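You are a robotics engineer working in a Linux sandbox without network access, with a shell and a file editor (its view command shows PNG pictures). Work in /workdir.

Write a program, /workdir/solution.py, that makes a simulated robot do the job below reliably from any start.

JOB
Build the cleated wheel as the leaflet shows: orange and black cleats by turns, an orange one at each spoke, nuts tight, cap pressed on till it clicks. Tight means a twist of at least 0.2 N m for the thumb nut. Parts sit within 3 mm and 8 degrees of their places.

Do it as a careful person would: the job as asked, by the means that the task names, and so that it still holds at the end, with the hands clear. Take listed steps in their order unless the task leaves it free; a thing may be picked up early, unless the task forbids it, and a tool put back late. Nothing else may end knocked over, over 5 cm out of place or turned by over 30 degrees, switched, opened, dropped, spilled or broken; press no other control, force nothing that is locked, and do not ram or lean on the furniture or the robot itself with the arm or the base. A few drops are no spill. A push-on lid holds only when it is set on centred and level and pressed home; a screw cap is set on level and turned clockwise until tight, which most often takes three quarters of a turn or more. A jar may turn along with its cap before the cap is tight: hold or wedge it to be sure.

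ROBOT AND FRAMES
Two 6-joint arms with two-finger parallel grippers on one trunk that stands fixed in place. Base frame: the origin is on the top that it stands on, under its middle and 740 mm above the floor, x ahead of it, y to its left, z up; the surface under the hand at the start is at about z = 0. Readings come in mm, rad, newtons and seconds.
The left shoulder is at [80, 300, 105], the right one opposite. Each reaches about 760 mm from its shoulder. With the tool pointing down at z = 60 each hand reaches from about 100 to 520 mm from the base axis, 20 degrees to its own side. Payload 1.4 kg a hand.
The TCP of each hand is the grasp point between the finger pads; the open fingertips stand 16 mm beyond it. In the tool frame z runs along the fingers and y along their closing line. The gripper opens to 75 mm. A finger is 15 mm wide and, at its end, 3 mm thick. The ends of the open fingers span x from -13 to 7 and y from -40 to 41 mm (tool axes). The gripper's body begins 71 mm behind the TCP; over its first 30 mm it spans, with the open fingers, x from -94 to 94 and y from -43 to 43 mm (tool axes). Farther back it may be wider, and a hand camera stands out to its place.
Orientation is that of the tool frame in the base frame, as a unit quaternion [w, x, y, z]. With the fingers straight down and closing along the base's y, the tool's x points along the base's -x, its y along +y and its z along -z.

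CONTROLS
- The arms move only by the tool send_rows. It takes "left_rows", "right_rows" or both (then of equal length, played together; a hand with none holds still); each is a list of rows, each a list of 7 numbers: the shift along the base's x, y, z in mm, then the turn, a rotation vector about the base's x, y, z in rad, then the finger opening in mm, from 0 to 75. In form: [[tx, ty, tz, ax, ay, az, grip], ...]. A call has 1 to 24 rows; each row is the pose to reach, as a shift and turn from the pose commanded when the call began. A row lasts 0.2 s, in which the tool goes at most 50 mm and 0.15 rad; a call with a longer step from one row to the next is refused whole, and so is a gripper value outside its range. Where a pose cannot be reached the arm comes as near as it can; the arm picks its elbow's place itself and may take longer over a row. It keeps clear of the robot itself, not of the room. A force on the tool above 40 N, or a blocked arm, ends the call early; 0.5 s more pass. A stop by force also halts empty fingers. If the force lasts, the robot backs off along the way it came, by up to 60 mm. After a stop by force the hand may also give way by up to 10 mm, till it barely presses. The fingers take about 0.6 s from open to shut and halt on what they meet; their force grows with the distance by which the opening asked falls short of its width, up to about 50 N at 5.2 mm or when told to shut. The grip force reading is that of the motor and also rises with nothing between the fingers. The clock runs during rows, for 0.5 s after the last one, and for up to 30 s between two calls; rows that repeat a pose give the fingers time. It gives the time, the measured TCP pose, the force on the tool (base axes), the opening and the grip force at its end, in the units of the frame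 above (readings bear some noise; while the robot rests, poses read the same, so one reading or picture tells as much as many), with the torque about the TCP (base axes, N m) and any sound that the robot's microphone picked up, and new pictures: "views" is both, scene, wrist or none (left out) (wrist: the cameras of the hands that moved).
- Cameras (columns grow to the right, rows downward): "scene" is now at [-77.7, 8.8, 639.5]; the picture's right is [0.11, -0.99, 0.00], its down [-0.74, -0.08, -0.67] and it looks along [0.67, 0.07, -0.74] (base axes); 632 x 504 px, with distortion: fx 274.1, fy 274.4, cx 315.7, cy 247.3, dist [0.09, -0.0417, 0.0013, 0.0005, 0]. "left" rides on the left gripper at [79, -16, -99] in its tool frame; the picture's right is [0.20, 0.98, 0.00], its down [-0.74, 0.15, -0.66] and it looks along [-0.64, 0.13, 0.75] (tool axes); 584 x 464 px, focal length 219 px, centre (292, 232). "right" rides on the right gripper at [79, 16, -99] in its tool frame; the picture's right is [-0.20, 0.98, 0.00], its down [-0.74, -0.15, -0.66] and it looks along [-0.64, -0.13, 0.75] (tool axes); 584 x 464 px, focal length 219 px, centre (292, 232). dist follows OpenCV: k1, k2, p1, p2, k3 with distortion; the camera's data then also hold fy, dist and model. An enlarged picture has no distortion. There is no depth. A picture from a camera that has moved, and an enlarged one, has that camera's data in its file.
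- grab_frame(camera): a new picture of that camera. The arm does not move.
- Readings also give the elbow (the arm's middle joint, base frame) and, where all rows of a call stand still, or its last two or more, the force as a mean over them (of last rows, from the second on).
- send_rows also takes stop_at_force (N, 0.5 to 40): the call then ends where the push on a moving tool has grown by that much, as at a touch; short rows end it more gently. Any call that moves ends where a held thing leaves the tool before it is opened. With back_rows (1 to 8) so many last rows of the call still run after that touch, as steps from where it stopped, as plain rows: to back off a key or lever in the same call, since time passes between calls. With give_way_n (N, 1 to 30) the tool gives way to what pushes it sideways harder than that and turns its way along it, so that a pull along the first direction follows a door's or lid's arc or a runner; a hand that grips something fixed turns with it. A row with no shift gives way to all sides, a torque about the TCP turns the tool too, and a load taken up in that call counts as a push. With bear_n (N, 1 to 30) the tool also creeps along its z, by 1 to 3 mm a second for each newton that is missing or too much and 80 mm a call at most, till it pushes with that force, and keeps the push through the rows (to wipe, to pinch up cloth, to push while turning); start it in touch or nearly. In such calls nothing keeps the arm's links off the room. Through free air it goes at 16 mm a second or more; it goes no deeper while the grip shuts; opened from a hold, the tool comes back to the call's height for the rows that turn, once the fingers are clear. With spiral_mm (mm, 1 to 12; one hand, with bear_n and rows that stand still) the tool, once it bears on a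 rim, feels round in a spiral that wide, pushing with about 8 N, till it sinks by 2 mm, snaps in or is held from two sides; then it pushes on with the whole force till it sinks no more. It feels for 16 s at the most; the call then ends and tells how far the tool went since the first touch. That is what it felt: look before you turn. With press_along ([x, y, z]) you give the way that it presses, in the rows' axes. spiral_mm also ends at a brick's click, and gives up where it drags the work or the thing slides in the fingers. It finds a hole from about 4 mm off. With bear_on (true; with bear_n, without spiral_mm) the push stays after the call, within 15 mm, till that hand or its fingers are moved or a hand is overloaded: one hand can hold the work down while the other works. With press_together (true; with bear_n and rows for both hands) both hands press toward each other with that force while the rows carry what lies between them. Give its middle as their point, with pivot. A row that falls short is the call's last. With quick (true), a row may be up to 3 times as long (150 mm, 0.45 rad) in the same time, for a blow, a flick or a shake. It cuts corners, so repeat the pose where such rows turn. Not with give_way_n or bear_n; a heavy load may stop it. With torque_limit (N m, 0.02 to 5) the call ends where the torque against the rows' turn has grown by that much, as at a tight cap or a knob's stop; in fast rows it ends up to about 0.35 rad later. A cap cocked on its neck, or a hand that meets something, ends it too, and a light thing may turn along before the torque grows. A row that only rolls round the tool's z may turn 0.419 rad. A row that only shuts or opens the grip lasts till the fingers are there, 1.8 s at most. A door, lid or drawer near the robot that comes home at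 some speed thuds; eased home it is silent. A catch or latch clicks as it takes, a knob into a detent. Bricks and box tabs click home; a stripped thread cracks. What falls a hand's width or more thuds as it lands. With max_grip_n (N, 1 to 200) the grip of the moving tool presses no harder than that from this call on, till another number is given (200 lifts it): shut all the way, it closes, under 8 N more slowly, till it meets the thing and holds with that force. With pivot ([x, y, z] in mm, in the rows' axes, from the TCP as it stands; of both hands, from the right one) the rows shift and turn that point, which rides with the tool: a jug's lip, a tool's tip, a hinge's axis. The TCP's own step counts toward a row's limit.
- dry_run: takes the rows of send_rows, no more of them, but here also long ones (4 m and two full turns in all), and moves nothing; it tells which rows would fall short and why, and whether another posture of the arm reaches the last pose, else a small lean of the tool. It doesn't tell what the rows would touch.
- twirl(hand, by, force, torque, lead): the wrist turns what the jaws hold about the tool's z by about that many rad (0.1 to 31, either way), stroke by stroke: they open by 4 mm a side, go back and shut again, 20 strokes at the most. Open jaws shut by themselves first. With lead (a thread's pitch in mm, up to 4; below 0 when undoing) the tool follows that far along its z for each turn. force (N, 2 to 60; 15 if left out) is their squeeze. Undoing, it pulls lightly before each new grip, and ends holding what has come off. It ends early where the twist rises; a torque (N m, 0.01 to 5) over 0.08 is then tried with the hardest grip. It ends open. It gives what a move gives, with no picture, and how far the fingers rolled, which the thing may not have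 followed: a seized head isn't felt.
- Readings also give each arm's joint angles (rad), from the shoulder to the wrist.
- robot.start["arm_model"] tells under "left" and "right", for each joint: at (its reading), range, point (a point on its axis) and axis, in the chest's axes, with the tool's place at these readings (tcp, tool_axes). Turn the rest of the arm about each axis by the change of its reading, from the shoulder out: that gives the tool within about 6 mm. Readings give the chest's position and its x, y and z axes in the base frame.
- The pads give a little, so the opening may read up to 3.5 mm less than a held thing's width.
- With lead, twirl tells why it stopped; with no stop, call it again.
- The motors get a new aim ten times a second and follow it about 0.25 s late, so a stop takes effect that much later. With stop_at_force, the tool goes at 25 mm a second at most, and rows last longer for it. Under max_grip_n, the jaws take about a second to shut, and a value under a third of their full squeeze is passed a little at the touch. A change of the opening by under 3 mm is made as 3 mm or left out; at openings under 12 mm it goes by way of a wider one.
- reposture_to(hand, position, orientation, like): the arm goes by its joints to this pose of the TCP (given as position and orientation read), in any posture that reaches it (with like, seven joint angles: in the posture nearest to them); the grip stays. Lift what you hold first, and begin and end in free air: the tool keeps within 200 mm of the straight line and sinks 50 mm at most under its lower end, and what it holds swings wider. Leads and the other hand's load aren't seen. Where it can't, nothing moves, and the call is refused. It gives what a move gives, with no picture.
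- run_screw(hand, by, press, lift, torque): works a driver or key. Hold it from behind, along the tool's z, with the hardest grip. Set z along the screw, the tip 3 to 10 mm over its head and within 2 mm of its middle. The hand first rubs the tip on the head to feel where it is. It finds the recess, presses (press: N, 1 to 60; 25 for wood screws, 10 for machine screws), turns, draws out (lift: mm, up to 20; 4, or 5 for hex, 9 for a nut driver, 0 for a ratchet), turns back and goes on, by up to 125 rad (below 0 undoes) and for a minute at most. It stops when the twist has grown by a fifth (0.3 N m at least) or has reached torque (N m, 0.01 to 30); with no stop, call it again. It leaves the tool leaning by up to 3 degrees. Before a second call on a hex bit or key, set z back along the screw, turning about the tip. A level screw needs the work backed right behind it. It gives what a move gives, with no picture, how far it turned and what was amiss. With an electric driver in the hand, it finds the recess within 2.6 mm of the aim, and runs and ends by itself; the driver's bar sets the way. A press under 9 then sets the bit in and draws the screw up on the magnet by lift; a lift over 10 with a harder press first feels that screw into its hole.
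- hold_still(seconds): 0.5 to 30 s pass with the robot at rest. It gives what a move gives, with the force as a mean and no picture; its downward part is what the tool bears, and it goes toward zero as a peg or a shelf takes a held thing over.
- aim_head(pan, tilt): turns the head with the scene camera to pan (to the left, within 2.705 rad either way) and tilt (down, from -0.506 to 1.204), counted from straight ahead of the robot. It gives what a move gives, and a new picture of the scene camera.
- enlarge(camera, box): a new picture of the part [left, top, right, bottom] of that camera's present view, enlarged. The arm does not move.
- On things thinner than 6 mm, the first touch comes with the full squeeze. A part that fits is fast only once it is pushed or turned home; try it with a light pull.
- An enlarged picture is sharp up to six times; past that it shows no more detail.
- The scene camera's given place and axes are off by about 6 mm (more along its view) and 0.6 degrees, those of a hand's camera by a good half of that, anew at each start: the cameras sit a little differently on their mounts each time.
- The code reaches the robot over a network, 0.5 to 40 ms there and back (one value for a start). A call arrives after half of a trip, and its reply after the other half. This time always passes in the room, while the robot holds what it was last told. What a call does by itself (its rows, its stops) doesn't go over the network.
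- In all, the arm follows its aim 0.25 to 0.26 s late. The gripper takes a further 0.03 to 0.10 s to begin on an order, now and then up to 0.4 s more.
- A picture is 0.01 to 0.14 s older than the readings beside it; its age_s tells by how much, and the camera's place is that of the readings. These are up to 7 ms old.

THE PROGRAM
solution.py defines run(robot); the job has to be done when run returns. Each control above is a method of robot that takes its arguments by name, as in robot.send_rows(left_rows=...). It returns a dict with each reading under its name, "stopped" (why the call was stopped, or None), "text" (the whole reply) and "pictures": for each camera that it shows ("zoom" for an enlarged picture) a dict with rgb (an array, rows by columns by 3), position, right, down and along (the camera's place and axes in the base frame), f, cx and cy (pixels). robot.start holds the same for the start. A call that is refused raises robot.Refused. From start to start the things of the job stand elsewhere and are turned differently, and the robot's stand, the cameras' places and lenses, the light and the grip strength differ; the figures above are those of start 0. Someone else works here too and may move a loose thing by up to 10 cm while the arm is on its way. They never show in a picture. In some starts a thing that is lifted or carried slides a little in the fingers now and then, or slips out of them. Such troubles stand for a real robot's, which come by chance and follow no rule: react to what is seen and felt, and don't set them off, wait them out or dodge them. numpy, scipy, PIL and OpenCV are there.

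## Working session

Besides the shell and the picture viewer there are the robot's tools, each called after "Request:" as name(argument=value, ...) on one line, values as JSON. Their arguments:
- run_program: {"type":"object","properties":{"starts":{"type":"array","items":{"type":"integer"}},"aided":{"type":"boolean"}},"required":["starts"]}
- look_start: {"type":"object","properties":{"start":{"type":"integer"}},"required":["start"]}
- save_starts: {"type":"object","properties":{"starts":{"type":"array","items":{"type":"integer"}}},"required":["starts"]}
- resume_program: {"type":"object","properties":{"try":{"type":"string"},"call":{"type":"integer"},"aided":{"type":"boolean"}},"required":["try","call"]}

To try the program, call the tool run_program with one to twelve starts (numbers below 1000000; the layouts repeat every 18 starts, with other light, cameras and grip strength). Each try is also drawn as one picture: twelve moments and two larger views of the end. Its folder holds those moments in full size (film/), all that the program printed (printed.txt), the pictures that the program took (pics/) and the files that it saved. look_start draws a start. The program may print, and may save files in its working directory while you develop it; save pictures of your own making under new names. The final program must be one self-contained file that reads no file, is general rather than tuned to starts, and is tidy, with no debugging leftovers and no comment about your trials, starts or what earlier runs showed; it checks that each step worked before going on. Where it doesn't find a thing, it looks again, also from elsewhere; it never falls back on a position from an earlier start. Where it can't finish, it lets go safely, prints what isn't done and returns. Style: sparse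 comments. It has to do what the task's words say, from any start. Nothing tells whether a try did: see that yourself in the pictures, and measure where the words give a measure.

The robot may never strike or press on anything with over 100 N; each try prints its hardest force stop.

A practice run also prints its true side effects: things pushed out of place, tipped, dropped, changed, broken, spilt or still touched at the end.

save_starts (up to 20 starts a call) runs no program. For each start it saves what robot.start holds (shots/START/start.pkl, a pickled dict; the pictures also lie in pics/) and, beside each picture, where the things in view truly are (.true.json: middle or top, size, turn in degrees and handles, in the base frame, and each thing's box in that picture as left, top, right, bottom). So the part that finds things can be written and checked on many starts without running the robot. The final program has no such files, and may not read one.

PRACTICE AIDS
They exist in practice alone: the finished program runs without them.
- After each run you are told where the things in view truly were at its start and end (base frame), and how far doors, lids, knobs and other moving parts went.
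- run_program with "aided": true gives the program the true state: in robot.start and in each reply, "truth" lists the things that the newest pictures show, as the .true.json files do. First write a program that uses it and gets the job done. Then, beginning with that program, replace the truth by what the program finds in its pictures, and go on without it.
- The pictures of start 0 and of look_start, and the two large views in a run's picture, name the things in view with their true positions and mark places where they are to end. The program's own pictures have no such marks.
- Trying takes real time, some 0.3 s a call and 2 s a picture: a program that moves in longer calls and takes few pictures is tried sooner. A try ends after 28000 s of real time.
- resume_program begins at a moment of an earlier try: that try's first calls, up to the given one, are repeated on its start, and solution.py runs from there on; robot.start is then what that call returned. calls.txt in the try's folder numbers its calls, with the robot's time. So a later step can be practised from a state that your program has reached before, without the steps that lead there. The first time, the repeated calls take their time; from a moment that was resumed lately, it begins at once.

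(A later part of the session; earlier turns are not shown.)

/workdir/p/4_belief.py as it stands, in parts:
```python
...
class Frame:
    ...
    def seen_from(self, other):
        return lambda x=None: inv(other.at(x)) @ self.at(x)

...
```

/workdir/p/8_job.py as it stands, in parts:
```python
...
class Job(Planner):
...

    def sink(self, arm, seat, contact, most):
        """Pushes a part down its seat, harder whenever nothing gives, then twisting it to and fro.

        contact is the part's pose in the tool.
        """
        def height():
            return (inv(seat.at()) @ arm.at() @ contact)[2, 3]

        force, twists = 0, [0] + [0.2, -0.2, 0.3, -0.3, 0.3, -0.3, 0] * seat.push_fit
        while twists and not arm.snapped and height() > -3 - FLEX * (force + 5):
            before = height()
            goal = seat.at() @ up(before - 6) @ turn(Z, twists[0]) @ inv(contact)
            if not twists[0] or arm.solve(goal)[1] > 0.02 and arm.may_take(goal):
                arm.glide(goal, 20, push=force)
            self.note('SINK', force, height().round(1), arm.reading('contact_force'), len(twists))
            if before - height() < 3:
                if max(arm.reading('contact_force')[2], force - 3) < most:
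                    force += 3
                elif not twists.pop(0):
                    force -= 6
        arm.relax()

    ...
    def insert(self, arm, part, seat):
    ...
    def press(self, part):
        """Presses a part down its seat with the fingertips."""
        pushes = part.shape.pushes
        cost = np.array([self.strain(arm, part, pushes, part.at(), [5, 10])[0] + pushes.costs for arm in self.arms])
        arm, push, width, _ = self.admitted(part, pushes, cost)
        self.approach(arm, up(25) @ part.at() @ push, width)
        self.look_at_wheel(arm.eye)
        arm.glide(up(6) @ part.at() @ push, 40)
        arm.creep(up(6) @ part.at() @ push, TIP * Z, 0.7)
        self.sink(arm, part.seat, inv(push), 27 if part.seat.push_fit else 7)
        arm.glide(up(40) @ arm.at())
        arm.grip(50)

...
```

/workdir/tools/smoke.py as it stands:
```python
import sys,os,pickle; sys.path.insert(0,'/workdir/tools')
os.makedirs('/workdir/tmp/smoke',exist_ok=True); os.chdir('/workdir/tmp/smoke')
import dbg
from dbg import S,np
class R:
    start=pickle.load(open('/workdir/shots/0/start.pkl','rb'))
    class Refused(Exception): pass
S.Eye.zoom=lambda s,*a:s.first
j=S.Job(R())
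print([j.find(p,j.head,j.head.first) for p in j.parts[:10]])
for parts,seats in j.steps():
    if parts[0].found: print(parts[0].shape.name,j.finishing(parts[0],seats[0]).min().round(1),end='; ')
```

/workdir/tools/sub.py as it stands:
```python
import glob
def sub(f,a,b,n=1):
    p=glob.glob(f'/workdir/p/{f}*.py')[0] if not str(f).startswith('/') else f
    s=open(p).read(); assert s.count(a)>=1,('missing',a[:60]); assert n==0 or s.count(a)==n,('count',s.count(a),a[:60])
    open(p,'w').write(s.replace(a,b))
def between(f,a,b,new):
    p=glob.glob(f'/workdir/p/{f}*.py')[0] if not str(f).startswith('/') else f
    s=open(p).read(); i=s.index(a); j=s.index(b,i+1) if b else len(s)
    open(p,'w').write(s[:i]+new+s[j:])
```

```bash
cd /workdir; python3 - <<'E'
import sys; sys.path.insert(0,'tools')
from sub import *
sub(8,'''    def sink(self, arm, seat, contact, most):
        """Pushes a part down its seat, harder whenever nothing gives, then twisting it to and fro.
''','''    def sink(self, arm, seat, contact, most, wiggle=True):
        """Pushes a part down its seat, harder whenever nothing gives, then wiggling it to and fro.
''')
sub(8,"0.3, -0.3, 0] * seat.push_fit","0.3, -0.3, 0] * wiggle")
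sub(8,'''        self.sink(arm, part.seat, inv(push), 27 if part.seat.push_fit else 7)
''','''        stuck = part is self.cap or part is self.bearing and bool(part.seen_from(part.seat)()[2, 3] > 1)
        self.sink(arm, part.seat, inv(push), 27 if part.seat.push_fit else 7, stuck)
''')
E
python3 tools/smoke.py; cat p/1_geometry.py p/4_belief.py p/6_scene.py
```

```text
[True, True, True, False, False, True, True, True, True, False]
drum 0.8; thumb nut 0.6; bearing 0.7; cap 0.6; """Builds the cleated wheel: drum, orange cleats, black cleats, clamp plate, thumb nuts, bearing, cap.

Lengths are in mm, angles in rad, poses are 4 x 4 matrices. One Kalman filter holds the errors of the arms and
cameras and the poses of the parts; it is fed by fitting the parts' edges to the pictures.
"""
import contextlib
import functools
import itertools

import cv2
import numpy as np
from numpy.linalg import inv, norm, solve
from scipy import ndimage
from scipy.optimize import linear_sum_assignment
from scipy.spatial.transform import Rotation

cv2.setNumThreads(1)
X, Y, Z = np.eye(3)
RANDOM = np.random.default_rng(0)


class Trouble(Exception):
    """A step did not go as planned."""


class Misfit(Trouble):
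    """A part did not go in as it is held."""


class NoWay(Trouble):
    """A move was not begun."""


# ---------------------------------------------------------------- geometry

def rot(v):
    v = np.array(v, float)
    return Rotation.from_rotvec(v.reshape(-1, 3)).as_matrix().reshape(*v.shape, 3)


def rotvec(R):
    return Rotation.from_matrix(R.reshape(-1, 3, 3)).as_rotvec().reshape(R.shape[:-1])


def pose(R, p):
    T = np.zeros((*np.broadcast_shapes(np.shape(R)[:-2], np.shape(p)[:-1]), 4, 4))
    T[..., :3, :3], T[..., :3, 3], T[..., 3, 3] = R, p, 1
    return T


def shift(p):
    return pose(np.eye(3), p)


def up(z):
    return shift(np.multiply.outer(z, Z))


def turn(axis, angle):
    return pose(rot(np.multiply.outer(angle, axis)), (0, 0, 0))


def twist(x):
    return pose(rot(x[..., 3:]), x[..., :3])


def untwist(T):
    return np.concatenate([T[..., :3, 3], rotvec(T[..., :3, :3])], -1)


def apply(T, P):
    return np.asarray(P, float) @ T[..., :3, :3].swapaxes(-1, -2) + T[..., None, :3, 3]


def unit(v):
    return v / np.maximum(norm(v, axis=-1, keepdims=True), 1e-9)


def polar(r, angle):
    return np.stack([r * np.cos(angle), r * np.sin(angle)], -1)


def angles(n):
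    return np.arange(n) * 2 * np.pi / n


def circle(r, n=24):
    return polar(r, angles(n))


def turned(points, angle):
    return np.array(points) @ rot(Z * angle)[:2, :2].T


def box(x, y):
    return np.array([(-x, -y), (x, -y), (x, y), (-x, y), (-x, -y)])


def lattice(*axes):
    return np.array(list(itertools.product(*axes)), float)


def level(points, z):
    return np.c_[points, np.full(len(points), z)]


def dense(waypoints, n):
    legs = [np.linspace(a, b, n, endpoint=False) for a, b in zip(waypoints, waypoints[1:])]
    return np.vstack([*legs, waypoints[-1]])


def outside(a, b):
    """The signed distance from a corner, given the distances beyond its two faces."""
    return np.hypot(np.maximum(a, 0), np.maximum(b, 0)) + np.minimum(np.maximum(a, b), 0)


def distances(points, solids, limit=70.0):
    """How far the points are from the nearest solid, a box of half sizes x, y, z that is widened by r."""
    flat = np.reshape(points, (-1, 3)).astype('f4')
    gaps = np.full(len(flat), float(limit))
    for T, (x, y, z, r) in solids:
        P = abs((flat - T[:3, 3].astype('f4')) @ T[:3, :3].astype('f4')).T
        a, b, c = P[0] - x, P[1] - y, P[2] - z
        near = np.flatnonzero((c < limit) & (a < r + limit) & (b < r + limit))
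        gaps[near] = np.minimum(gaps[near], outside(outside(a[near], b[near]) - r, c[near]))
    return gaps.reshape(np.shape(points)[:-1])


def depths(origin, rays, solids, margin=0.0):
    """The multiples of the rays at which they first meet a solid."""
    nearest = np.full(len(rays), np.inf)
    for T, (x, y, z, r) in solids:
        o, d = (origin - T[:3, 3]) @ T[:3, :3], (rays @ T[:3, :3]).T + 1e-9
        centres, halves = -o[:, None] / d, (np.array([[x + r], [y + r], [z]]) + margin) / abs(d)
        if r:
            run = d[0] ** 2 + d[1] ** 2
            centres[0] = -o[:2] @ d[:2] / run
            halves[0] = np.sqrt(np.maximum(centres[0] ** 2 - (o[:2] @ o[:2] - (r + margin) ** 2) / run, 0))
        near, far = (centres - halves).max(0), (centres + halves).min(0)
        nearest = np.where((0 < near) & (near < far), np.minimum(nearest, near), nearest)
    return nearest


def cheapest(cost):
    return np.unravel_index(np.argmin(cost), np.shape(cost))
# ---------------------------------------------------------------- what is believed

def covariance(sigma):
    """sigma holds a deviation for each axis, or independent deviations as rows."""
    rows = np.diag(sigma) if np.ndim(sigma) == 1 else sigma
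    return rows.T @ rows


class Belief:
    """The state and covariance of the Kalman filter. Poses are functions of the state."""

    def __init__(self):
        self.x, self.P = np.zeros(0), np.zeros((0, 0))

    def add(self, sigma):
        block = slice(len(self.x), len(self.x) + len(sigma))
        self.x, self.P = np.pad(self.x, (0, len(sigma))), np.pad(self.P, (0, len(sigma)))
        self.blur(block, sigma)
        return block

    def blur(self, block, sigma):
        self.P[block, block] += covariance(sigma)

    def fade(self, block, keep, sigma):
        self.x[block] *= keep
        self.P[block] *= keep
        self.P[:, block] *= keep
        self.blur(block, np.sqrt(1 - keep ** 2) * np.array(sigma))

    def slope(self, function):
        T = function(self.x + 1e-5 * np.eye(len(self.x) + 1, len(self.x), -1))
        return T[0], untwist(inv(T[0]) @ T[1:]).T / 1e-5

    def spread(self, function):
        T, J = self.slope(function)
        return T, J @ self.P @ J.T

    def update(self, function, measured, noise, extra=0):
        before = self.x
        for _ in range(3):
            T, J = self.slope(function)
            gain = solve(J @ self.P @ J.T + noise, J @ self.P).T
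            self.x = before + gain @ (untwist(inv(T) @ measured) + extra + J @ (self.x - before))
        rest = np.eye(len(before)) - gain @ J
        self.P = rest @ self.P @ rest.T + gain @ noise @ gain.T


class Frame:
    """An uncertain pose, in the base frame or riding on a parent."""

    def __init__(self, belief, T, sigma, parent=None):
        self.belief, self.block = belief, belief.add(sigma)
        self.local, self.parent = T, parent

    def at(self, x=None):
        x = self.belief.x if x is None else x
        T = self.local @ twist(x[..., self.block])
        return self.parent.at(x) @ T if self.parent else T

    def seen_from(self, other):
        return lambda x=None: inv(other.at(x)) @ self.at(x)

    def blur(self, sigma):
        self.belief.blur(self.block, sigma)

    def put(self, T, sigma, parent=None):
        self.local, self.parent = T, parent
        self.belief.fade(self.block, 0, sigma)

    def attach(self, parent, sigma, symmetry=np.eye(4)):
        belief = self.belief
        self.local, J = belief.slope(lambda x: self.seen_from(parent)(x) @ symmetry)
        self.parent = parent
        belief.x[self.block] = 0
        belief.P[self.block] = J @ belief.P
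        belief.P[:, self.block] = belief.P @ J.T
        self.blur(sigma)


class Part(Frame):
    def __init__(self, belief, shape):
        super().__init__(belief, np.eye(4), np.zeros(6))
        self.shape, self.seat, self.tries = shape, None, 0
        self.found = self.lost = self.done = False

    def lose(self):
        self.put(self.at(), np.zeros(6))
        self.found, self.lost, self.seat = False, True, None

    def in_own_axes(self, sigma):
        return np.diag(sigma) @ np.kron(np.eye(2), self.at()[:3, :3])

    def lay(self, T, sigma):
        """Like put, with the deviations in the base's axes."""
        self.put(T, np.zeros(6))
        self.blur(self.in_own_axes(sigma))

    def middle(self):
        return apply(self.at(), self.shape.middle)[0]


class Eye(Frame):
    def __init__(self, robot, belief, name, sigma, arm=None):
        self.robot, self.name = robot, name
        self.first = View(robot.start['pictures'][name])
        super().__init__(belief, inv(arm.aim) @ self.first.given if arm else self.first.given, sigma, arm)

    def whole(self):
        return View(self.robot.grab_frame(camera=self.name)['pictures'][self.name], self.first.gain)

    def zoom(self, point, radius):
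        full = self.first
        P = apply(inv(self.at()), point)
        uv = cv2.projectPoints(P, np.zeros(3), np.zeros(3), full.lens, full.distortion)[0].ravel()
        half = full.size / 2 * np.clip(2 * radius * full.f * norm(P) / P[0, 2] ** 2 / full.size[1], 1 / 6, 1)
        uv = np.clip(uv, half, full.size - half)
        reply = self.robot.enlarge(camera=self.name, box=[int(v) for v in np.round([*(uv - half), *(uv + half)])])
        return View(reply['pictures']['zoom'], full.gain)
# ---------------------------------------------------------------- finding and measuring

SHAPES = [LEAFLET, STAND, DRUM, RACK, PLATE, BEARING, CAP] + [NUT] * 3 + [ORANGE] * 6 + [BLACK] * 6
SPOTTED = [5, 5, 0.4, 0.002, 0.002, 0.08]
ANYWHERE = [100, 100, 0, 0, 0, 0]
SEEN = 0.36
PICTURE_NOISE = np.diag(np.square([0.1] * 3 + [0.001] * 3))


def placed(shapes):
    return [(at @ T, size) for shape, at in shapes for T, size in shape.solids]


def lookalikes(shape):
    if shape is BEARING:
        return [BEARING, BLACK, RACK, STAND, DRUM, LEAFLET, POST, FOOT]
    return [shape, LEAFLET] + [POST, FOOT] * (shape is BLACK)


def depth_doubt(shape, T, point=0):
    """A small part looks a little larger or smaller with the light, and so a point of it nearer or farther."""
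    return covariance(np.r_[(inv(T)[:3, 3] - point) * (0.002 if shape.big else 0.04), 0, 0, 0][None])


class Scene:
    """The arms, the cameras and everything on the table."""

    def __init__(self, robot):
        self.belief, self.troubles = Belief(), (Trouble, robot.Refused, ValueError)
        self.arms = [Arm(robot, self.belief, name) for name in ('left', 'right')]
        self.head = Eye(robot, self.belief, 'scene', [5, 5, 10] + [0.01] * 3)
        self.parts = [Part(self.belief, shape) for shape in SHAPES]
        self.leaflet, self.stand, self.drum, self.rack, self.plate, self.bearing, self.cap = self.parts[:7]
        self.nuts, self.cleats = self.parts[7:10], self.parts[10:]
        for cleat, (x, y) in zip(self.cleats, POCKETS):
            cleat.put(shift((x - cleat.shape.middle[0], y, 4)), [1.5, 0.7, 0.3, 0.003, 0.003, 0.02], self.rack)
        for arm in self.arms:
            self.measure_fingers(arm, arm.eye.first)
        self.table, self.table_half = self.find_table(self.head.first)

    def find_table(self, view):
        seen = overhead(view, self.head.at(), view.mask('table'), 0) > 0.5
        seen = cv2.morphologyEx(seen.astype('u1'), cv2.MORPH_OPEN, np.ones((5, 5), 'u1')) > 0
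        centre, size, angle = cv2.minAreaRect(GRID[seen][:, :2].astype('f4'))
        return shift((*centre, 0)) @ turn(Z, np.radians(angle)), np.array(size) / 2

    def measure_fingers(self, arm, view):
        edges = np.vstack([np.c_[apply(T, FINGER.edges[:, :3]), FINGER.edges[:, 3:6] @ T[:3, :3].T, FINGER.edges[:, 6]]
                           for T in arm.fingers()])
        tool = lambda x: inv(arm.eye.at(x)) @ arm.at(x)
        T, S = self.belief.spread(tool)
        fits = [view.fit(edges, T, x, inv(S), (5, 4, 3, 2, 1, 0.5)) for x in [np.zeros(6), *self.guesses(view, edges, T, S)]]
        x, info, _ = max(fits, key=lambda fit: fit[2].mean())
        self.absorb(tool, T, x, info, inv(S), depth_doubt(FINGER, T))

    def absorb(self, function, T, x, info, prior, doubt):
        noise = inv(info + 1e-3 * prior)
        self.belief.update(function, T @ twist(x), noise + PICTURE_NOISE + doubt, noise @ prior @ x)

    def in_sight(self, view, eye, P, skip=None):
        """Which of the points are in the picture with nothing in front of them."""
        camera = eye.at()
        seen = view.shows(apply(inv(camera), P))
        blockers = [(part.shape, part.at()) for part in self.parts if part.found and part is not skip]
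        for arm in self.arms:
            blockers += [(FINGER, arm.at() @ T) for T in arm.fingers()]
            centres, radii = arm.balls(arm.joints(), arm.reading('opening'))
            big = (radii > 13) & (norm(centres - camera[:3, 3], axis=1) > 80)
            ray, centres = P - camera[:3, 3], centres[big] - camera[:3, 3]
            share = np.clip(ray @ centres.T / (ray * ray).sum(1)[:, None], 0, 1)
            seen &= (norm(share[..., None] * ray[:, None] - centres, axis=2) > radii[big]).all(1)
        for shape, T in blockers:
            seen[seen] = ~shape.hides(apply(inv(T), P[seen]), (inv(T) @ camera)[:3, 3])
        return seen

    @staticmethod
    def guesses(view, edges, T, S, count=3):
        """Searches the poses T @ twist(x) that the covariance S allows, from coarse to fine."""
        P = apply(T @ twist(1e-5 * np.eye(7, 6, -1)), edges[:, :3])
        uv = view.pixel(P)
        J = ((uv[1:] - uv[0]) * normals(P[0], edges[:, 3:6] @ T[:3, :3].T)).sum(2) / 1e-5
        M = J @ J.T / len(edges)
        sway = np.sqrt(abs(np.linalg.eigvals(M @ S)))
        blur = next((b for b in (2, 4, 8) if np.prod(np.maximum(1, 2.5 * sway / b)) < 800), 16)
        n = int(np.clip(3 * np.prod(np.maximum(1, 2.5 * sway / blur)), 200, 5000))
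        x = RANDOM.multivariate_normal(np.zeros(6), S, n) * RANDOM.uniform(0.3, 1.1, (n, 1))
        while True:
            score = view.rate(edges, T @ twist(x), blur) - 0.004 * (x @ inv(S) * x).sum(1)
            best = []
            for _ in range(count):
                best.append(x[score.argmax()])
                score[((x - best[-1]) @ M * (x - best[-1])).sum(1) < 2 * blur ** 2] = -np.inf
            if blur <= 4:
                return best
            x = np.repeat(best, 150, 0) + RANDOM.multivariate_normal(np.zeros(6), inv(inv(S) + 3 * M / blur ** 2), 150 * count)
            blur //= 2

    def match(self, view, eye, part, loose=np.zeros(6)):
        """Fits a part near its believed pose. Gives the share of its edges that are seen, and the fit."""
        shape, held = part.shape, part.parent in self.arms
        T, S = self.belief.spread(part.seen_from(eye))
        edges = shape.samples(inv(T)[:3, 3])
        edges = edges[~shape.hides(edges[:, :3], inv(T)[:3, 3])]
        shown = self.in_sight(view, eye, apply(part.at(), edges[:, :3]), part)
        if shown.sum() < max(20, 0.12 * len(edges)):
            return 0.0, None
        doubt = depth_doubt(shape, T, 0 if held else edges[shown, :3].mean(0))
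        S = 3 * S + covariance(loose) + 4 * PICTURE_NOISE + doubt / 2
        edges, prior = edges[shown], inv(S)
        pixel = T[2, 3] / view.f
        fits = [view.fit(edges, T, x, prior, (4 * pixel, 2.5 * pixel)) for x in self.guesses(view, edges, T, S)]
        x = max(fits, key=lambda fit: fit[2].mean() - 0.004 * fit[0] @ prior @ fit[0])[0]
        finest = max(pixel, 0.45 * (not held and (part.lost or shape.turns > 3)))
        x, info, support = view.fit(edges, T, x, prior, np.maximum((1.5 * finest, finest, finest), (0.4, 0.3, 0.25)))
        P = apply(part.at() @ twist(x), shape.body)
        P = P[self.in_sight(view, eye, P, part)]
        u, v = np.round(view.pixel(apply(inv(eye.at()), P))).astype(int).T
        colour, coloured = shape.colours[0][0], 1
        if len(P) > 5 and not shape.big:
            coloured = (view.mask(colour) | (view.likeness(colour, T[2, 3]) > 0.3))[v, u].mean()
        self.coloured = coloured
        return support.mean() * min(1, coloured / (0.3 if shape is BEARING else 0.6)), (T, x, info, prior, doubt)

    def measure(self, view, eye, part, loose=None, guessed=np.zeros(6)):
        """Updates the belief from a part in a picture and gives its support, or zero where it is not seen.

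        loose is how far it may have been moved unnoticed, guessed how little its pose owes to other pictures.
        """
        support, fit = self.match(view, eye, part)
        if loose is not None:
            moved_support, moved_fit = self.match(view, eye, part, loose)
            if moved_support > max(support + 0.05, SEEN):
                part.blur(2 * loose)
                support, fit = moved_support, moved_fit
        if support <= SEEN:
            return 0.0
        part.blur(guessed)
        self.absorb(part.seen_from(eye), *fit)
        return support

    def frame(self, eye, part, margin=8):
        T, S = self.belief.spread(part.seen_from(eye))
        radius = norm(part.shape.corners - part.shape.middle, axis=1).max()
        return eye.zoom(part.middle(), 0.9 * radius + margin + 2 * np.sqrt(S.diagonal()[:3].max()))

    def look(self, eye, part, loose=None):
        return self.measure(self.frame(eye, part, 8 if loose is None else 8 + 2 * abs(loose).max()), eye, part, loose)

    def body(self):
        return [(POST, np.eye(4))] + [(FOOT, arm.mount.at()) for arm in self.arms]

    def known(self, skip=None):
        return self.body() + [(part.shape, part.at()) for part in self.parts
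                              if part.found and part is not skip and part.parent not in self.arms]

    def open_view(self, view, eye, blank, on_table=True):
        """The pixels that show neither the robot nor the found parts of the shapes to blank."""
        to_camera, camera = inv(eye.at()), inv(self.table) @ eye.at()
        rays = view.rays() @ camera[:3, :3].T
        hits = camera[:2, 3] + rays[..., :2] * (camera[2, 3] - 20) / np.maximum(-rays[..., 2:], 1e-3)
        near = (norm(hits - camera[:2, 3], axis=2) < 350) | (eye is self.head)
        mask = (near & (abs(hits) < self.table_half - 25).all(2) | (not on_table)).astype('u1')
        parts = sorted((part for part in self.parts if part.found), key=lambda part: part.middle()[2])
        for shape, T in [(part.shape, part.at()) for part in parts] + self.body():
            for rim in shape.rims:
                P = apply(to_camera @ T, rim)
                if P[:, 2].min() > 10 and shape in (*blank, POST, FOOT, PLATE):
                    hull, value = cv2.convexHull(np.round(view.pixel(P)).astype('i4')), int(shape not in (*blank, POST, FOOT))
                    cv2.polylines(cv2.fillConvexPoly(mask, hull, value), [hull], True, value, int(5 * view.f / P[0, 2]) + 1)
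        vivid = (mask > 0) & (view.mask('brass') | view.mask('red') | view.mask('orange'))
        for arm in self.arms:
            centres, radii = arm.balls(arm.joints(), arm.reading('opening'))
            for P, r in zip(apply(to_camera, np.vstack([centres, arm.base])), [*radii, SHOULDER_RADIUS]):
                if P[2] > r + 20:
                    cv2.circle(mask, view.pixel(P).astype(int).tolist(), int(view.f * (r + 7) * norm(P) / P[2] ** 2), 0, -1)
        return (mask > 0) | vivid

    def find(self, part, eye, view):
        """Looks for a part that stands on the table by its colours and confirms it by its edges."""
        shape, part.found = part.shape, False
        open_view = self.open_view(view, eye, SHAPES, shape is not LEAFLET)
        for T in spots(view, eye.at(), shape.colours, angles(72)[:72 // shape.turns], open_view, 2):
            sigma = np.multiply(SPOTTED, [2, 2, 1, 1, 1, shape.big])
            part.put(T, sigma)
            if shape is not LEAFLET:
                close = self.frame(eye, part, 15)
                poses = T @ turn(Z, {STAND: angles(4), DRUM: angles(24)[:8]}.get(shape, [0]))
                self.choose(part, poses, sigma, [(close, eye)])
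                if not self.measure(close, eye, part, guessed=ANYWHERE) or self.taken(part):
                    continue
            for found in [part] + [cleat for cleat in self.cleats if cleat.parent is part]:
                found.found = True
            return True
        return False

    def choose(self, part, poses, sigma, views):
        """Puts the part at that one of the poses near which it fits the views best, and gives that support."""
        supports = []
        for T in poses:
            part.lay(T, sigma)
            supports.append(sum(self.match(view, eye, part)[0] for view, eye in views))
        part.lay(poses[np.argmax(supports)], sigma)
        return max(supports)

    def taken(self, part):
        """Whether a part was mistaken for another one that is known to be there."""
        for other in self.parts:
            if other.found and not other.shape.big and norm(other.middle() - part.middle()) < 60:
                doubt = self.belief.spread(other.seen_from(part))[1].diagonal()[:3].sum() ** 0.5
                if norm(other.middle() - part.middle()) < 12 + 3 * doubt:
                    return True
        return False
```

Request:
run_program(starts=[118,120,122,123,124,125,126,127,128,129])

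```text
start 118: the program ran to its end; ended at 1132 s after 1176 calls; force stops 0; side effects: none; picture: runs/068_start118/film.png
truly, at the start (base frame, mm): wheel drum middle [224.0, 233.0, 23.0], turned -63.0 degrees; tall cleat middle [208.0, -198.0, 27.0], turned -93.0 degrees; low cleat middle [204.0, -297.0, 27.0], turned -93.0 degrees; tall cleat middle [206.0, -248.0, 27.0], turned -93.0 degrees; low cleat middle [201.0, -347.0, 27.0], turned -93.0 degrees; tall cleat middle [258.0, -200.0, 27.0], turned -93.0 degrees; low cleat middle [254.0, -300.0, 27.0], turned -93.0 degrees; tall cleat middle [256.0, -250.0, 27.0], turned -93.0 degrees; low cleat middle [251.0, -350.0, 27.0], turned -93.0 degrees; tall cleat middle [308.0, -202.0, 27.0], turned -93.0 degrees; low cleat middle [303.0, -302.0, 27.0], turned -93.0 degrees; tall cleat middle [306.0, -252.0, 27.0], turned -93.0 degrees; low cleat middle [301.0, -352.0, 27.0], turned -93.0 degrees; clamp plate middle [404.0, 432.0, 8.0], turned -94.0 degrees; flanged bearing middle [483.0, 243.0, 11.0], turned -86.0 degrees; thumb nut middle [301.0, -458.0, 13.0], turned -109.0 degrees
truly, at the end (base frame, mm): wheel drum middle [275.0, -75.0, 58.0], turned 150.0 degrees; tall cleat middle [197.0, -75.0, 58.0], turned -180.0 degrees; low cleat middle [341.0, -112.0, 58.0], turned -31.0 degrees; tall cleat middle [236.0, -7.0, 58.0], turned 120.0 degrees; low cleat middle [210.0, -38.0, 58.0], turned 150.0 degrees; tall cleat middle [236.0, -143.0, 58.0], turned -119.0 degrees; low cleat middle [275.0, -150.0, 58.0], turned -90.0 degrees; tall cleat middle [314.0, -7.0, 58.0], turned 60.0 degrees; low cleat middle [275.0, 0.0, 58.0], turned 90.0 degrees; tall cleat middle [354.0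, -75.0, 58.0], turned 0.0 degrees; low cleat middle [210.0, -113.0, 58.0], turned -150.0 degrees; tall cleat middle [315.0, -143.0, 58.0], turned -60.0 degrees; low cleat middle [340.0, -38.0, 58.0], turned 28.0 degrees; clamp plate middle [275.0, -76.0, 89.0], turned 150.0 degrees; flanged bearing middle [275.0, -75.0, 96.0], turned -158.0 degrees; thumb nut middle [299.0, -33.0, 98.0], turned -5.0 degrees
The wheel is built.

start 120: the program ran to its end; ended at 145 s after 123 calls; force stops 0; side effects: none; picture: runs/068_start120/film.png
truly, at the start (base frame, mm): wheel drum middle [229.0, 211.0, 23.0], turned -86.0 degrees; tall cleat middle [156.0, -224.0, 27.0], turned -66.0 degrees; low cleat middle [196.0, -316.0, 27.0], turned -66.0 degrees; tall cleat middle [176.0, -270.0, 27.0], turned -66.0 degrees; low cleat middle [216.0, -361.0, 27.0], turned -66.0 degrees; tall cleat middle [202.0, -204.0, 27.0], turned -66.0 degrees; low cleat middle [242.0, -295.0, 27.0], turned -66.0 degrees; tall cleat middle [222.0, -250.0, 27.0], turned -66.0 degrees; low cleat middle [262.0, -341.0, 27.0], turned -66.0 degrees; tall cleat middle [247.0, -184.0, 27.0], turned -66.0 degrees; low cleat middle [288.0, -275.0, 27.0], turned -66.0 degrees; tall cleat middle [267.0, -230.0, 27.0], turned -66.0 degrees; low cleat middle [308.0, -321.0, 27.0], turned -66.0 degrees; clamp plate middle [195.0, 391.0, 8.0], turned -89.0 degrees; flanged bearing middle [513.0, 319.0, 11.0], turned -73.0 degrees; thumb nut middle [436.0, -327.0, 13.0], turned -74.0 degrees
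truly, at the end (base frame, mm): wheel drum middle [229.0, 211.0, 23.0], turned -86.0 degrees; tall cleat middle [156.0, -224.0, 27.0], turned -66.0 degrees; low cleat middle [196.0, -316.0, 27.0], turned -66.0 degrees; tall cleat middle [176.0, -270.0, 27.0], turned -66.0 degrees; low cleat middle [216.0, -361.0, 27.0], turned -66.0 degrees; tall cleat middle [202.0, -204.0, 27.0], turned -66.0 degrees; low cleat middle [242.0, -295.0, 27.0], turned -66.0 degrees; tall cleat middle [222.0, -250.0, 27.0], turned -66.0 degrees; low cleat middle [262.0, -341.0, 27.0], turned -66.0 degrees; tall cleat middle [247.0, -184.0, 27.0], turned -66.0 degrees; low cleat middle [288.0, -275.0, 27.0], turned -66.0 degrees; tall cleat middle [267.0, -230.0, 27.0], turned -66.0 degrees; low cleat middle [308.0, -321.0, 27.0], turned -66.0 degrees; clamp plate middle [195.0, 391.0, 8.0], turned -89.0 degrees; flanged bearing middle [513.0, 319.0, 11.0], turned -73.0 degrees; thumb nut middle [193.0, -440.0, 13.0], turned -117.0 degrees
Gave up: cannot find the clamp plate. Not done: drum, orange cleat, orange cleat, orange cleat, orange cleat, orange cleat, orange cleat, black cleat, black cleat, black cleat, black cleat, black cleat, black cleat, clamp plate, thumb nut, thumb nut, thumb nut, bearing, cap

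start 122: the program ran to its end; ended at 2060 s after 1859 calls; force stops 0; side effects: none; picture: runs/068_start122/film.png
truly, at the start (base frame, mm): wheel drum middle [290.0, 248.0, 23.0], turned -96.0 degrees; tall cleat middle [277.0, -177.0, 27.0], turned -85.0 degrees; low cleat middle [285.0, -277.0, 27.0], turned -85.0 degrees; tall cleat middle [281.0, -227.0, 27.0], turned -85.0 degrees; low cleat middle [289.0, -327.0, 27.0], turned -85.0 degrees; tall cleat middle [327.0, -173.0, 27.0], turned -85.0 degrees; low cleat middle [335.0, -273.0, 27.0], turned -85.0 degrees; tall cleat middle [331.0, -223.0, 27.0], turned -85.0 degrees; low cleat middle [339.0, -323.0, 27.0], turned -85.0 degrees; tall cleat middle [377.0, -169.0, 27.0], turned -85.0 degrees; low cleat middle [385.0, -269.0, 27.0], turned -85.0 degrees; tall cleat middle [381.0, -219.0, 27.0], turned -85.0 degrees; low cleat middle [389.0, -319.0, 27.0], turned -85.0 degrees; clamp plate middle [215.0, 434.0, 8.0], turned -102.0 degrees; flanged bearing middle [400.0, 321.0, 11.0], turned -67.0 degrees; thumb nut middle [193.0, -338.0, 13.0], turned -56.0 degrees
truly, at the end (base frame, mm): wheel drum middle [275.0, -75.0, 58.0], turned -90.0 degrees; tall cleat middle [196.0, -75.0, 58.0], turned 177.0 degrees; low cleat middle [210.0, -38.0, 58.0], turned 150.0 degrees; tall cleat middle [236.0, -143.0, 58.0], turned -120.0 degrees; low cleat middle [275.0, -150.0, 58.0], turned -91.0 degrees; tall cleat middle [314.0, -143.0, 58.0], turned -60.0 degrees; low cleat middle [209.0, -113.0, 58.0], turned -150.0 degrees; tall cleat middle [236.0, -7.0, 58.0], turned 119.0 degrees; low cleat middle [275.0, 0.0, 58.0], turned 90.0 degrees; tall cleat middle [314.0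, -7.0, 58.0], turned 60.0 degrees; low cleat middle [340.0, -112.0, 58.0], turned -30.0 degrees; tall cleat middle [353.0, -75.0, 58.0], turned 0.0 degrees; low cleat middle [339.0, -38.0, 58.0], turned 28.0 degrees; clamp plate middle [275.0, -75.0, 89.0], turned 150.0 degrees; flanged bearing middle [275.0, -75.0, 96.0], turned -138.0 degrees; thumb nut middle [299.0, -117.0, 98.0], turned 90.0 degrees
The wheel is built.

start 123: the program ran to its end; ended at 1724 s after 1662 calls; force stops 1, the hardest at 40 N; side effects: none; picture: runs/068_start123/film.png
truly, at the start (base frame, mm): wheel drum middle [243.0, 217.0, 23.0], turned -96.0 degrees; tall cleat middle [319.0, -204.0, 27.0], turned -94.0 degrees; low cleat middle [311.0, -304.0, 27.0], turned -94.0 degrees; tall cleat middle [315.0, -254.0, 27.0], turned -94.0 degrees; low cleat middle [307.0, -354.0, 27.0], turned -94.0 degrees; tall cleat middle [369.0, -208.0, 27.0], turned -94.0 degrees; low cleat middle [361.0, -308.0, 27.0], turned -94.0 degrees; tall cleat middle [365.0, -258.0, 27.0], turned -94.0 degrees; low cleat middle [357.0, -358.0, 27.0], turned -94.0 degrees; tall cleat middle [419.0, -212.0, 27.0], turned -94.0 degrees; low cleat middle [411.0, -312.0, 27.0], turned -94.0 degrees; tall cleat middle [415.0, -262.0, 27.0], turned -94.0 degrees; low cleat middle [407.0, -362.0, 27.0], turned -94.0 degrees; clamp plate middle [427.0, 444.0, 8.0], turned -110.0 degrees; flanged bearing middle [384.0, 306.0, 11.0], turned -91.0 degrees; thumb nut middle [333.0, -425.0, 13.0], turned -94.0 degrees
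truly, at the end (base frame, mm): wheel drum middle [275.0, -75.0, 58.0], turned 150.0 degrees; tall cleat middle [314.0, -143.0, 58.0], turned -60.0 degrees; low cleat middle [209.0, -37.0, 58.0], turned 150.0 degrees; tall cleat middle [236.0, -143.0, 58.0], turned -119.0 degrees; low cleat middle [275.0, 0.0, 58.0], turned 88.0 degrees; tall cleat middle [196.0, -75.0, 58.0], turned -180.0 degrees; low cleat middle [340.0, -112.0, 58.0], turned -30.0 degrees; tall cleat middle [353.0, -75.0, 58.0], turned -3.0 degrees; tall cleat middle [235.0, -7.0, 58.0], turned 120.0 degrees; low cleat middle [210.0, -113.0, 58.0], turned -148.0 degrees; tall cleat middle [313.0, -7.0, 58.0], turned 60.0 degrees; low cleat middle [275.0, -150.0, 58.0], turned -90.0 degrees; clamp plate middle [276.0, -75.0, 89.0], turned 150.0 degrees; flanged bearing middle [275.0, -75.0, 96.0], turned -158.0 degrees; thumb nut middle [227.0, -75.0, 98.0], turned -99.0 degrees; thumb nut middle [299.0, -33.0, 98.0], turned -45.0 degrees
The wheel is built.

start 124: the program ran to its end; ended at 1321 s after 1266 calls; force stops 0; side effects: none; picture: runs/068_start124/film.png
truly, at the start (base frame, mm): wheel drum middle [274.0, 223.0, 23.0], turned -103.0 degrees; tall cleat middle [236.0, -192.0, 27.0], turned -90.0 degrees; low cleat middle [236.0, -292.0, 27.0], turned -90.0 degrees; tall cleat middle [236.0, -242.0, 27.0], turned -90.0 degrees; low cleat middle [236.0, -342.0, 27.0], turned -90.0 degrees; tall cleat middle [286.0, -192.0, 27.0], turned -90.0 degrees; low cleat middle [286.0, -292.0, 27.0], turned -90.0 degrees; tall cleat middle [286.0, -242.0, 27.0], turned -90.0 degrees; low cleat middle [286.0, -342.0, 27.0], turned -90.0 degrees; tall cleat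 middle [336.0, -192.0, 27.0], turned -90.0 degrees; low cleat middle [336.0, -292.0, 27.0], turned -90.0 degrees; tall cleat middle [336.0, -242.0, 27.0], turned -90.0 degrees; low cleat middle [336.0, -342.0, 27.0], turned -90.0 degrees; clamp plate middle [254.0, 463.0, 8.0], turned -80.0 degrees; flanged bearing middle [309.0, 340.0, 11.0], turned -96.0 degrees; thumb nut middle [282.0, -443.0, 13.0], turned -106.0 degrees
truly, at the end (base frame, mm): wheel drum middle [275.0, -75.0, 58.0], turned -90.0 degrees; tall cleat middle [315.0, -8.0, 58.0], turned 59.0 degrees; low cleat middle [209.0, -113.0, 58.0], turned -150.0 degrees; tall cleat middle [196.0, -75.0, 58.0], turned -180.0 degrees; low cleat middle [339.0, -113.0, 58.0], turned -31.0 degrees; tall cleat middle [353.0, -76.0, 58.0], turned -1.0 degrees; low cleat middle [275.0, -150.0, 58.0], turned -90.0 degrees; tall cleat middle [236.0, -143.0, 58.0], turned -118.0 degrees; low cleat middle [275.0, -1.0, 58.0], turned 90.0 degrees; tall cleat middle [236.0, -8.0, 58.0], turned 121.0 degrees; low cleat middle [210.0, -38.0, 58.0], turned 151.0 degrees; tall cleat middle [313.0, -144.0, 58.0], turned -64.0 degrees; low cleat middle [340.0, -38.0, 58.0], turned 30.0 degrees; clamp plate middle [275.0, -75.0, 89.0], turned 150.0 degrees; flanged bearing middle [275.0, -75.0, 96.0], turned 136.0 degrees; thumb nut middle [299.0, -33.0, 98.0], turned 172.0 degrees
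The wheel is built.

start 125: the program ran to its end; ended at 1164 s after 1246 calls; force stops 0; side effects: none; picture: runs/068_start125/film.png
truly, at the start (base frame, mm): wheel drum middle [203.0, 227.0, 23.0], turned -98.0 degrees; tall cleat middle [318.0, -182.0, 27.0], turned -98.0 degrees; low cleat middle [303.0, -281.0, 27.0], turned -98.0 degrees; tall cleat middle [310.0, -232.0, 27.0], turned -98.0 degrees; low cleat middle [296.0, -331.0, 27.0], turned -98.0 degrees; tall cleat middle [367.0, -190.0, 27.0], turned -98.0 degrees; low cleat middle [353.0, -289.0, 27.0], turned -98.0 degrees; tall cleat middle [360.0, -239.0, 27.0], turned -98.0 degrees; low cleat middle [345.0, -338.0, 27.0], turned -98.0 degrees; tall cleat middle [417.0, -197.0, 27.0], turned -98.0 degrees; low cleat middle [402.0, -296.0, 27.0], turned -98.0 degrees; tall cleat middle [409.0, -247.0, 27.0], turned -98.0 degrees; low cleat middle [395.0, -345.0, 27.0], turned -98.0 degrees; clamp plate middle [215.0, 481.0, 8.0], turned -138.0 degrees; flanged bearing middle [369.0, 386.0, 11.0], turned -128.0 degrees; thumb nut middle [154.0, -303.0, 13.0], turned -91.0 degrees
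truly, at the end (base frame, mm): wheel drum middle [275.0, -75.0, 58.0], turned 150.0 degrees; tall cleat middle [353.0, -75.0, 58.0], turned -1.0 degrees; low cleat middle [210.0, -113.0, 58.0], turned -150.0 degrees; tall cleat middle [196.0, -75.0, 58.0], turned 180.0 degrees; low cleat middle [340.0, -112.0, 58.0], turned -28.0 degrees; tall cleat middle [314.0, -143.0, 58.0], turned -60.0 degrees; low cleat middle [275.0, -150.0, 58.0], turned -90.0 degrees; tall cleat middle [235.0, -7.0, 58.0], turned 121.0 degrees; low cleat middle [340.0, -37.0, 58.0], turned 28.0 degrees; tall cleat middle [235.0, -143.0, 58.0], turned -120.0 degrees; low cleat middle [210.0, -37.0, 58.0], turned 147.0 degrees; tall cleat middle [314.0, -7.0, 58.0], turned 59.0 degrees; low cleat middle [275.0, 0.0, 58.0], turned 90.0 degrees; clamp plate middle [276.0, -75.0, 89.0], turned 150.0 degrees; flanged bearing middle [275.0, -75.0, 96.0], turned -147.0 degrees; thumb nut middle [227.0, -75.0, 98.0], turned 111.0 degrees
The wheel is built.

start 126: the program ran to its end; ended at 1141 s after 1147 calls; force stops 0; side effects: none; picture: runs/068_start126/film.png
truly, at the start (base frame, mm): wheel drum middle [252.0, 250.0, 23.0], turned -95.0 degrees; tall cleat middle [355.0, -171.0, 27.0], turned -82.0 degrees; low cleat middle [368.0, -270.0, 27.0], turned -82.0 degrees; tall cleat middle [361.0, -220.0, 27.0], turned -82.0 degrees; low cleat middle [374.0, -319.0, 27.0], turned -82.0 degrees; tall cleat middle [404.0, -164.0, 27.0], turned -82.0 degrees; low cleat middle [417.0, -263.0, 27.0], turned -82.0 degrees; tall cleat middle [411.0, -213.0, 27.0], turned -82.0 degrees; low cleat middle [424.0, -313.0, 27.0], turned -82.0 degrees; tall cleat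 middle [454.0, -157.0, 27.0], turned -82.0 degrees; low cleat middle [467.0, -256.0, 27.0], turned -82.0 degrees; tall cleat middle [460.0, -207.0, 27.0], turned -82.0 degrees; low cleat middle [474.0, -306.0, 27.0], turned -82.0 degrees; clamp plate middle [292.0, 446.0, 8.0], turned -114.0 degrees; flanged bearing middle [470.0, 240.0, 11.0], turned -83.0 degrees; thumb nut middle [261.0, -339.0, 13.0], turned -65.0 degrees
truly, at the end (base frame, mm): wheel drum middle [275.0, -76.0, 58.0], turned -90.0 degrees; tall cleat middle [314.0, -144.0, 58.0], turned -61.0 degrees; low cleat middle [210.0, -38.0, 58.0], turned 149.0 degrees; tall cleat middle [236.0, -8.0, 58.0], turned 120.0 degrees; low cleat middle [339.0, -38.0, 58.0], turned 30.0 degrees; tall cleat middle [236.0, -143.0, 58.0], turned -120.0 degrees; low cleat middle [275.0, -151.0, 58.0], turned -90.0 degrees; tall cleat middle [314.0, -8.0, 58.0], turned 60.0 degrees; low cleat middle [275.0, 0.0, 58.0], turned 88.0 degrees; tall cleat middle [196.0, -76.0, 58.0], turned 180.0 degrees; low cleat middle [209.0, -114.0, 58.0], turned -150.0 degrees; tall cleat middle [353.0, -76.0, 58.0], turned -2.0 degrees; low cleat middle [340.0, -113.0, 58.0], turned -32.0 degrees; clamp plate middle [275.0, -76.0, 89.0], turned 150.0 degrees; flanged bearing middle [275.0, -75.0, 96.0], turned -109.0 degrees; thumb nut middle [299.0, -117.0, 98.0], turned -170.0 degrees
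The wheel is built.

start 127: the program ran to its end; ended at 1206 s after 1193 calls; force stops 0; side effects: none; picture: runs/068_start127/film.png
truly, at the start (base frame, mm): wheel drum middle [271.0, 209.0, 23.0], turned -109.0 degrees; tall cleat middle [258.0, -215.0, 27.0], turned -72.0 degrees; low cleat middle [290.0, -310.0, 27.0], turned -72.0 degrees; tall cleat middle [274.0, -263.0, 27.0], turned -72.0 degrees; low cleat middle [305.0, -358.0, 27.0], turned -72.0 degrees; tall cleat middle [306.0, -200.0, 27.0], turned -72.0 degrees; low cleat middle [337.0, -295.0, 27.0], turned -72.0 degrees; tall cleat middle [321.0, -247.0, 27.0], turned -72.0 degrees; low cleat middle [353.0, -342.0, 27.0], turned -72.0 degrees; tall cleat middle [353.0, -184.0, 27.0], turned -72.0 degrees; low cleat middle [385.0, -279.0, 27.0], turned -72.0 degrees; tall cleat middle [369.0, -232.0, 27.0], turned -72.0 degrees; low cleat middle [400.0, -327.0, 27.0], turned -72.0 degrees; clamp plate middle [242.0, 463.0, 8.0], turned -130.0 degrees; flanged bearing middle [413.0, 319.0, 11.0], turned -72.0 degrees; thumb nut middle [319.0, -419.0, 13.0], turned -87.0 degrees
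truly, at the end (base frame, mm): wheel drum middle [275.0, -75.0, 58.0], turned -90.0 degrees; tall cleat middle [236.0, -8.0, 58.0], turned 120.0 degrees; low cleat middle [275.0, 0.0, 58.0], turned 90.0 degrees; tall cleat middle [314.0, -8.0, 58.0], turned 60.0 degrees; low cleat middle [210.0, -38.0, 58.0], turned 150.0 degrees; tall cleat middle [314.0, -143.0, 58.0], turned -60.0 degrees; low cleat middle [210.0, -113.0, 58.0], turned -150.0 degrees; tall cleat middle [236.0, -143.0, 58.0], turned -119.0 degrees; tall cleat middle [353.0, -76.0, 58.0], turned 0.0 degrees; low cleat middle [274.0, -151.0, 58.0], turned -91.0 degrees; tall cleat middle [197.0, -75.0, 58.0], turned 180.0 degrees; low cleat middle [340.0, -38.0, 58.0], turned 29.0 degrees; clamp plate middle [275.0, -75.0, 89.0], turned 150.0 degrees; flanged bearing middle [275.0, -75.0, 96.0], turned -133.0 degrees; thumb nut middle [299.0, -33.0, 98.0], turned -134.0 degrees; thumb nut middle [227.0, -75.0, 98.0], turned 179.0 degrees
The wheel is built.

start 128: the program ran to its end; ended at 1133 s after 1144 calls; force stops 0; side effects: none; picture: runs/068_start128/film.png
truly, at the start (base frame, mm): wheel drum middle [235.0, 202.0, 23.0], turned -102.0 degrees; tall cleat middle [243.0, -193.0, 27.0], turned -85.0 degrees; low cleat middle [251.0, -292.0, 27.0], turned -85.0 degrees; tall cleat middle [247.0, -243.0, 27.0], turned -85.0 degrees; low cleat middle [255.0, -342.0, 27.0], turned -85.0 degrees; tall cleat middle [293.0, -189.0, 27.0], turned -85.0 degrees; low cleat middle [301.0, -288.0, 27.0], turned -85.0 degrees; tall cleat middle [297.0, -239.0, 27.0], turned -85.0 degrees; low cleat middle [305.0, -338.0, 27.0], turned -85.0 degrees; tall cleat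 middle [343.0, -185.0, 27.0], turned -85.0 degrees; low cleat middle [351.0, -284.0, 27.0], turned -85.0 degrees; tall cleat middle [347.0, -235.0, 27.0], turned -85.0 degrees; low cleat middle [355.0, -334.0, 27.0], turned -85.0 degrees; clamp plate middle [286.0, 397.0, 8.0], turned -84.0 degrees; flanged bearing middle [488.0, 246.0, 11.0], turned -71.0 degrees; thumb nut middle [162.0, -315.0, 13.0], turned -87.0 degrees
truly, at the end (base frame, mm): wheel drum middle [275.0, -76.0, 58.0], turned -90.0 degrees; tall cleat middle [314.0, -143.0, 58.0], turned -60.0 degrees; low cleat middle [275.0, -151.0, 58.0], turned -90.0 degrees; tall cleat middle [314.0, -8.0, 58.0], turned 61.0 degrees; low cleat middle [210.0, -38.0, 58.0], turned 147.0 degrees; tall cleat middle [197.0, -76.0, 58.0], turned -180.0 degrees; low cleat middle [340.0, -114.0, 58.0], turned -30.0 degrees; tall cleat middle [236.0, -144.0, 58.0], turned -120.0 degrees; low cleat middle [340.0, -38.0, 58.0], turned 30.0 degrees; tall cleat middle [353.0, -75.0, 58.0], turned 0.0 degrees; low cleat middle [210.0, -113.0, 58.0], turned -150.0 degrees; tall cleat middle [236.0, -8.0, 58.0], turned 121.0 degrees; low cleat middle [275.0, -1.0, 58.0], turned 89.0 degrees; clamp plate middle [275.0, -76.0, 89.0], turned 150.0 degrees; flanged bearing middle [275.0, -75.0, 96.0], turned -121.0 degrees; thumb nut middle [299.0, -117.0, 98.0], turned 126.0 degrees
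The wheel is built.

start 129: the program ran to its end; ended at 1193 s after 1169 calls; force stops 0; side effects: none; picture: runs/068_start129/film.png
truly, at the start (base frame, mm): wheel drum middle [228.0, 226.0, 23.0], turned -44.0 degrees; tall cleat middle [331.0, -220.0, 27.0], turned -80.0 degrees; low cleat middle [348.0, -319.0, 27.0], turned -80.0 degrees; tall cleat middle [339.0, -270.0, 27.0], turned -80.0 degrees; low cleat middle [357.0, -368.0, 27.0], turned -80.0 degrees; tall cleat middle [380.0, -212.0, 27.0], turned -80.0 degrees; low cleat middle [397.0, -310.0, 27.0], turned -80.0 degrees; tall cleat middle [389.0, -261.0, 27.0], turned -80.0 degrees; low cleat middle [406.0, -360.0, 27.0], turned -80.0 degrees; tall cleat middle [429.0, -203.0, 27.0], turned -80.0 degrees; low cleat middle [447.0, -302.0, 27.0], turned -80.0 degrees; tall cleat middle [438.0, -252.0, 27.0], turned -80.0 degrees; low cleat middle [455.0, -351.0, 27.0], turned -80.0 degrees; clamp plate middle [377.0, 447.0, 8.0], turned -82.0 degrees; flanged bearing middle [425.0, 301.0, 11.0], turned -76.0 degrees; thumb nut middle [147.0, -456.0, 13.0], turned -104.0 degrees
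truly, at the end (base frame, mm): wheel drum middle [274.0, -75.0, 58.0], turned -90.0 degrees; tall cleat middle [235.0, -143.0, 58.0], turned -121.0 degrees; low cleat middle [209.0, -37.0, 58.0], turned 149.0 degrees; tall cleat middle [313.0, -143.0, 58.0], turned -62.0 degrees; low cleat middle [340.0, -113.0, 58.0], turned -30.0 degrees; tall cleat middle [196.0, -75.0, 58.0], turned 180.0 degrees; low cleat middle [274.0, -150.0, 58.0], turned -89.0 degrees; tall cleat middle [353.0, -75.0, 58.0], turned 2.0 degrees; low cleat middle [274.0, 0.0, 58.0], turned 90.0 degrees; tall cleat middle [236.0, -7.0, 58.0], turned 118.0 degrees; low cleat middle [210.0, -113.0, 58.0], turned -150.0 degrees; tall cleat middle [314.0, -8.0, 58.0], turned 57.0 degrees; low cleat middle [339.0, -38.0, 58.0], turned 29.0 degrees; clamp plate middle [275.0, -75.0, 89.0], turned 150.0 degrees; flanged bearing middle [275.0, -75.0, 96.0], turned -122.0 degrees; thumb nut middle [299.0, -117.0, 98.0], turned -166.0 degrees
The wheel is built.
```

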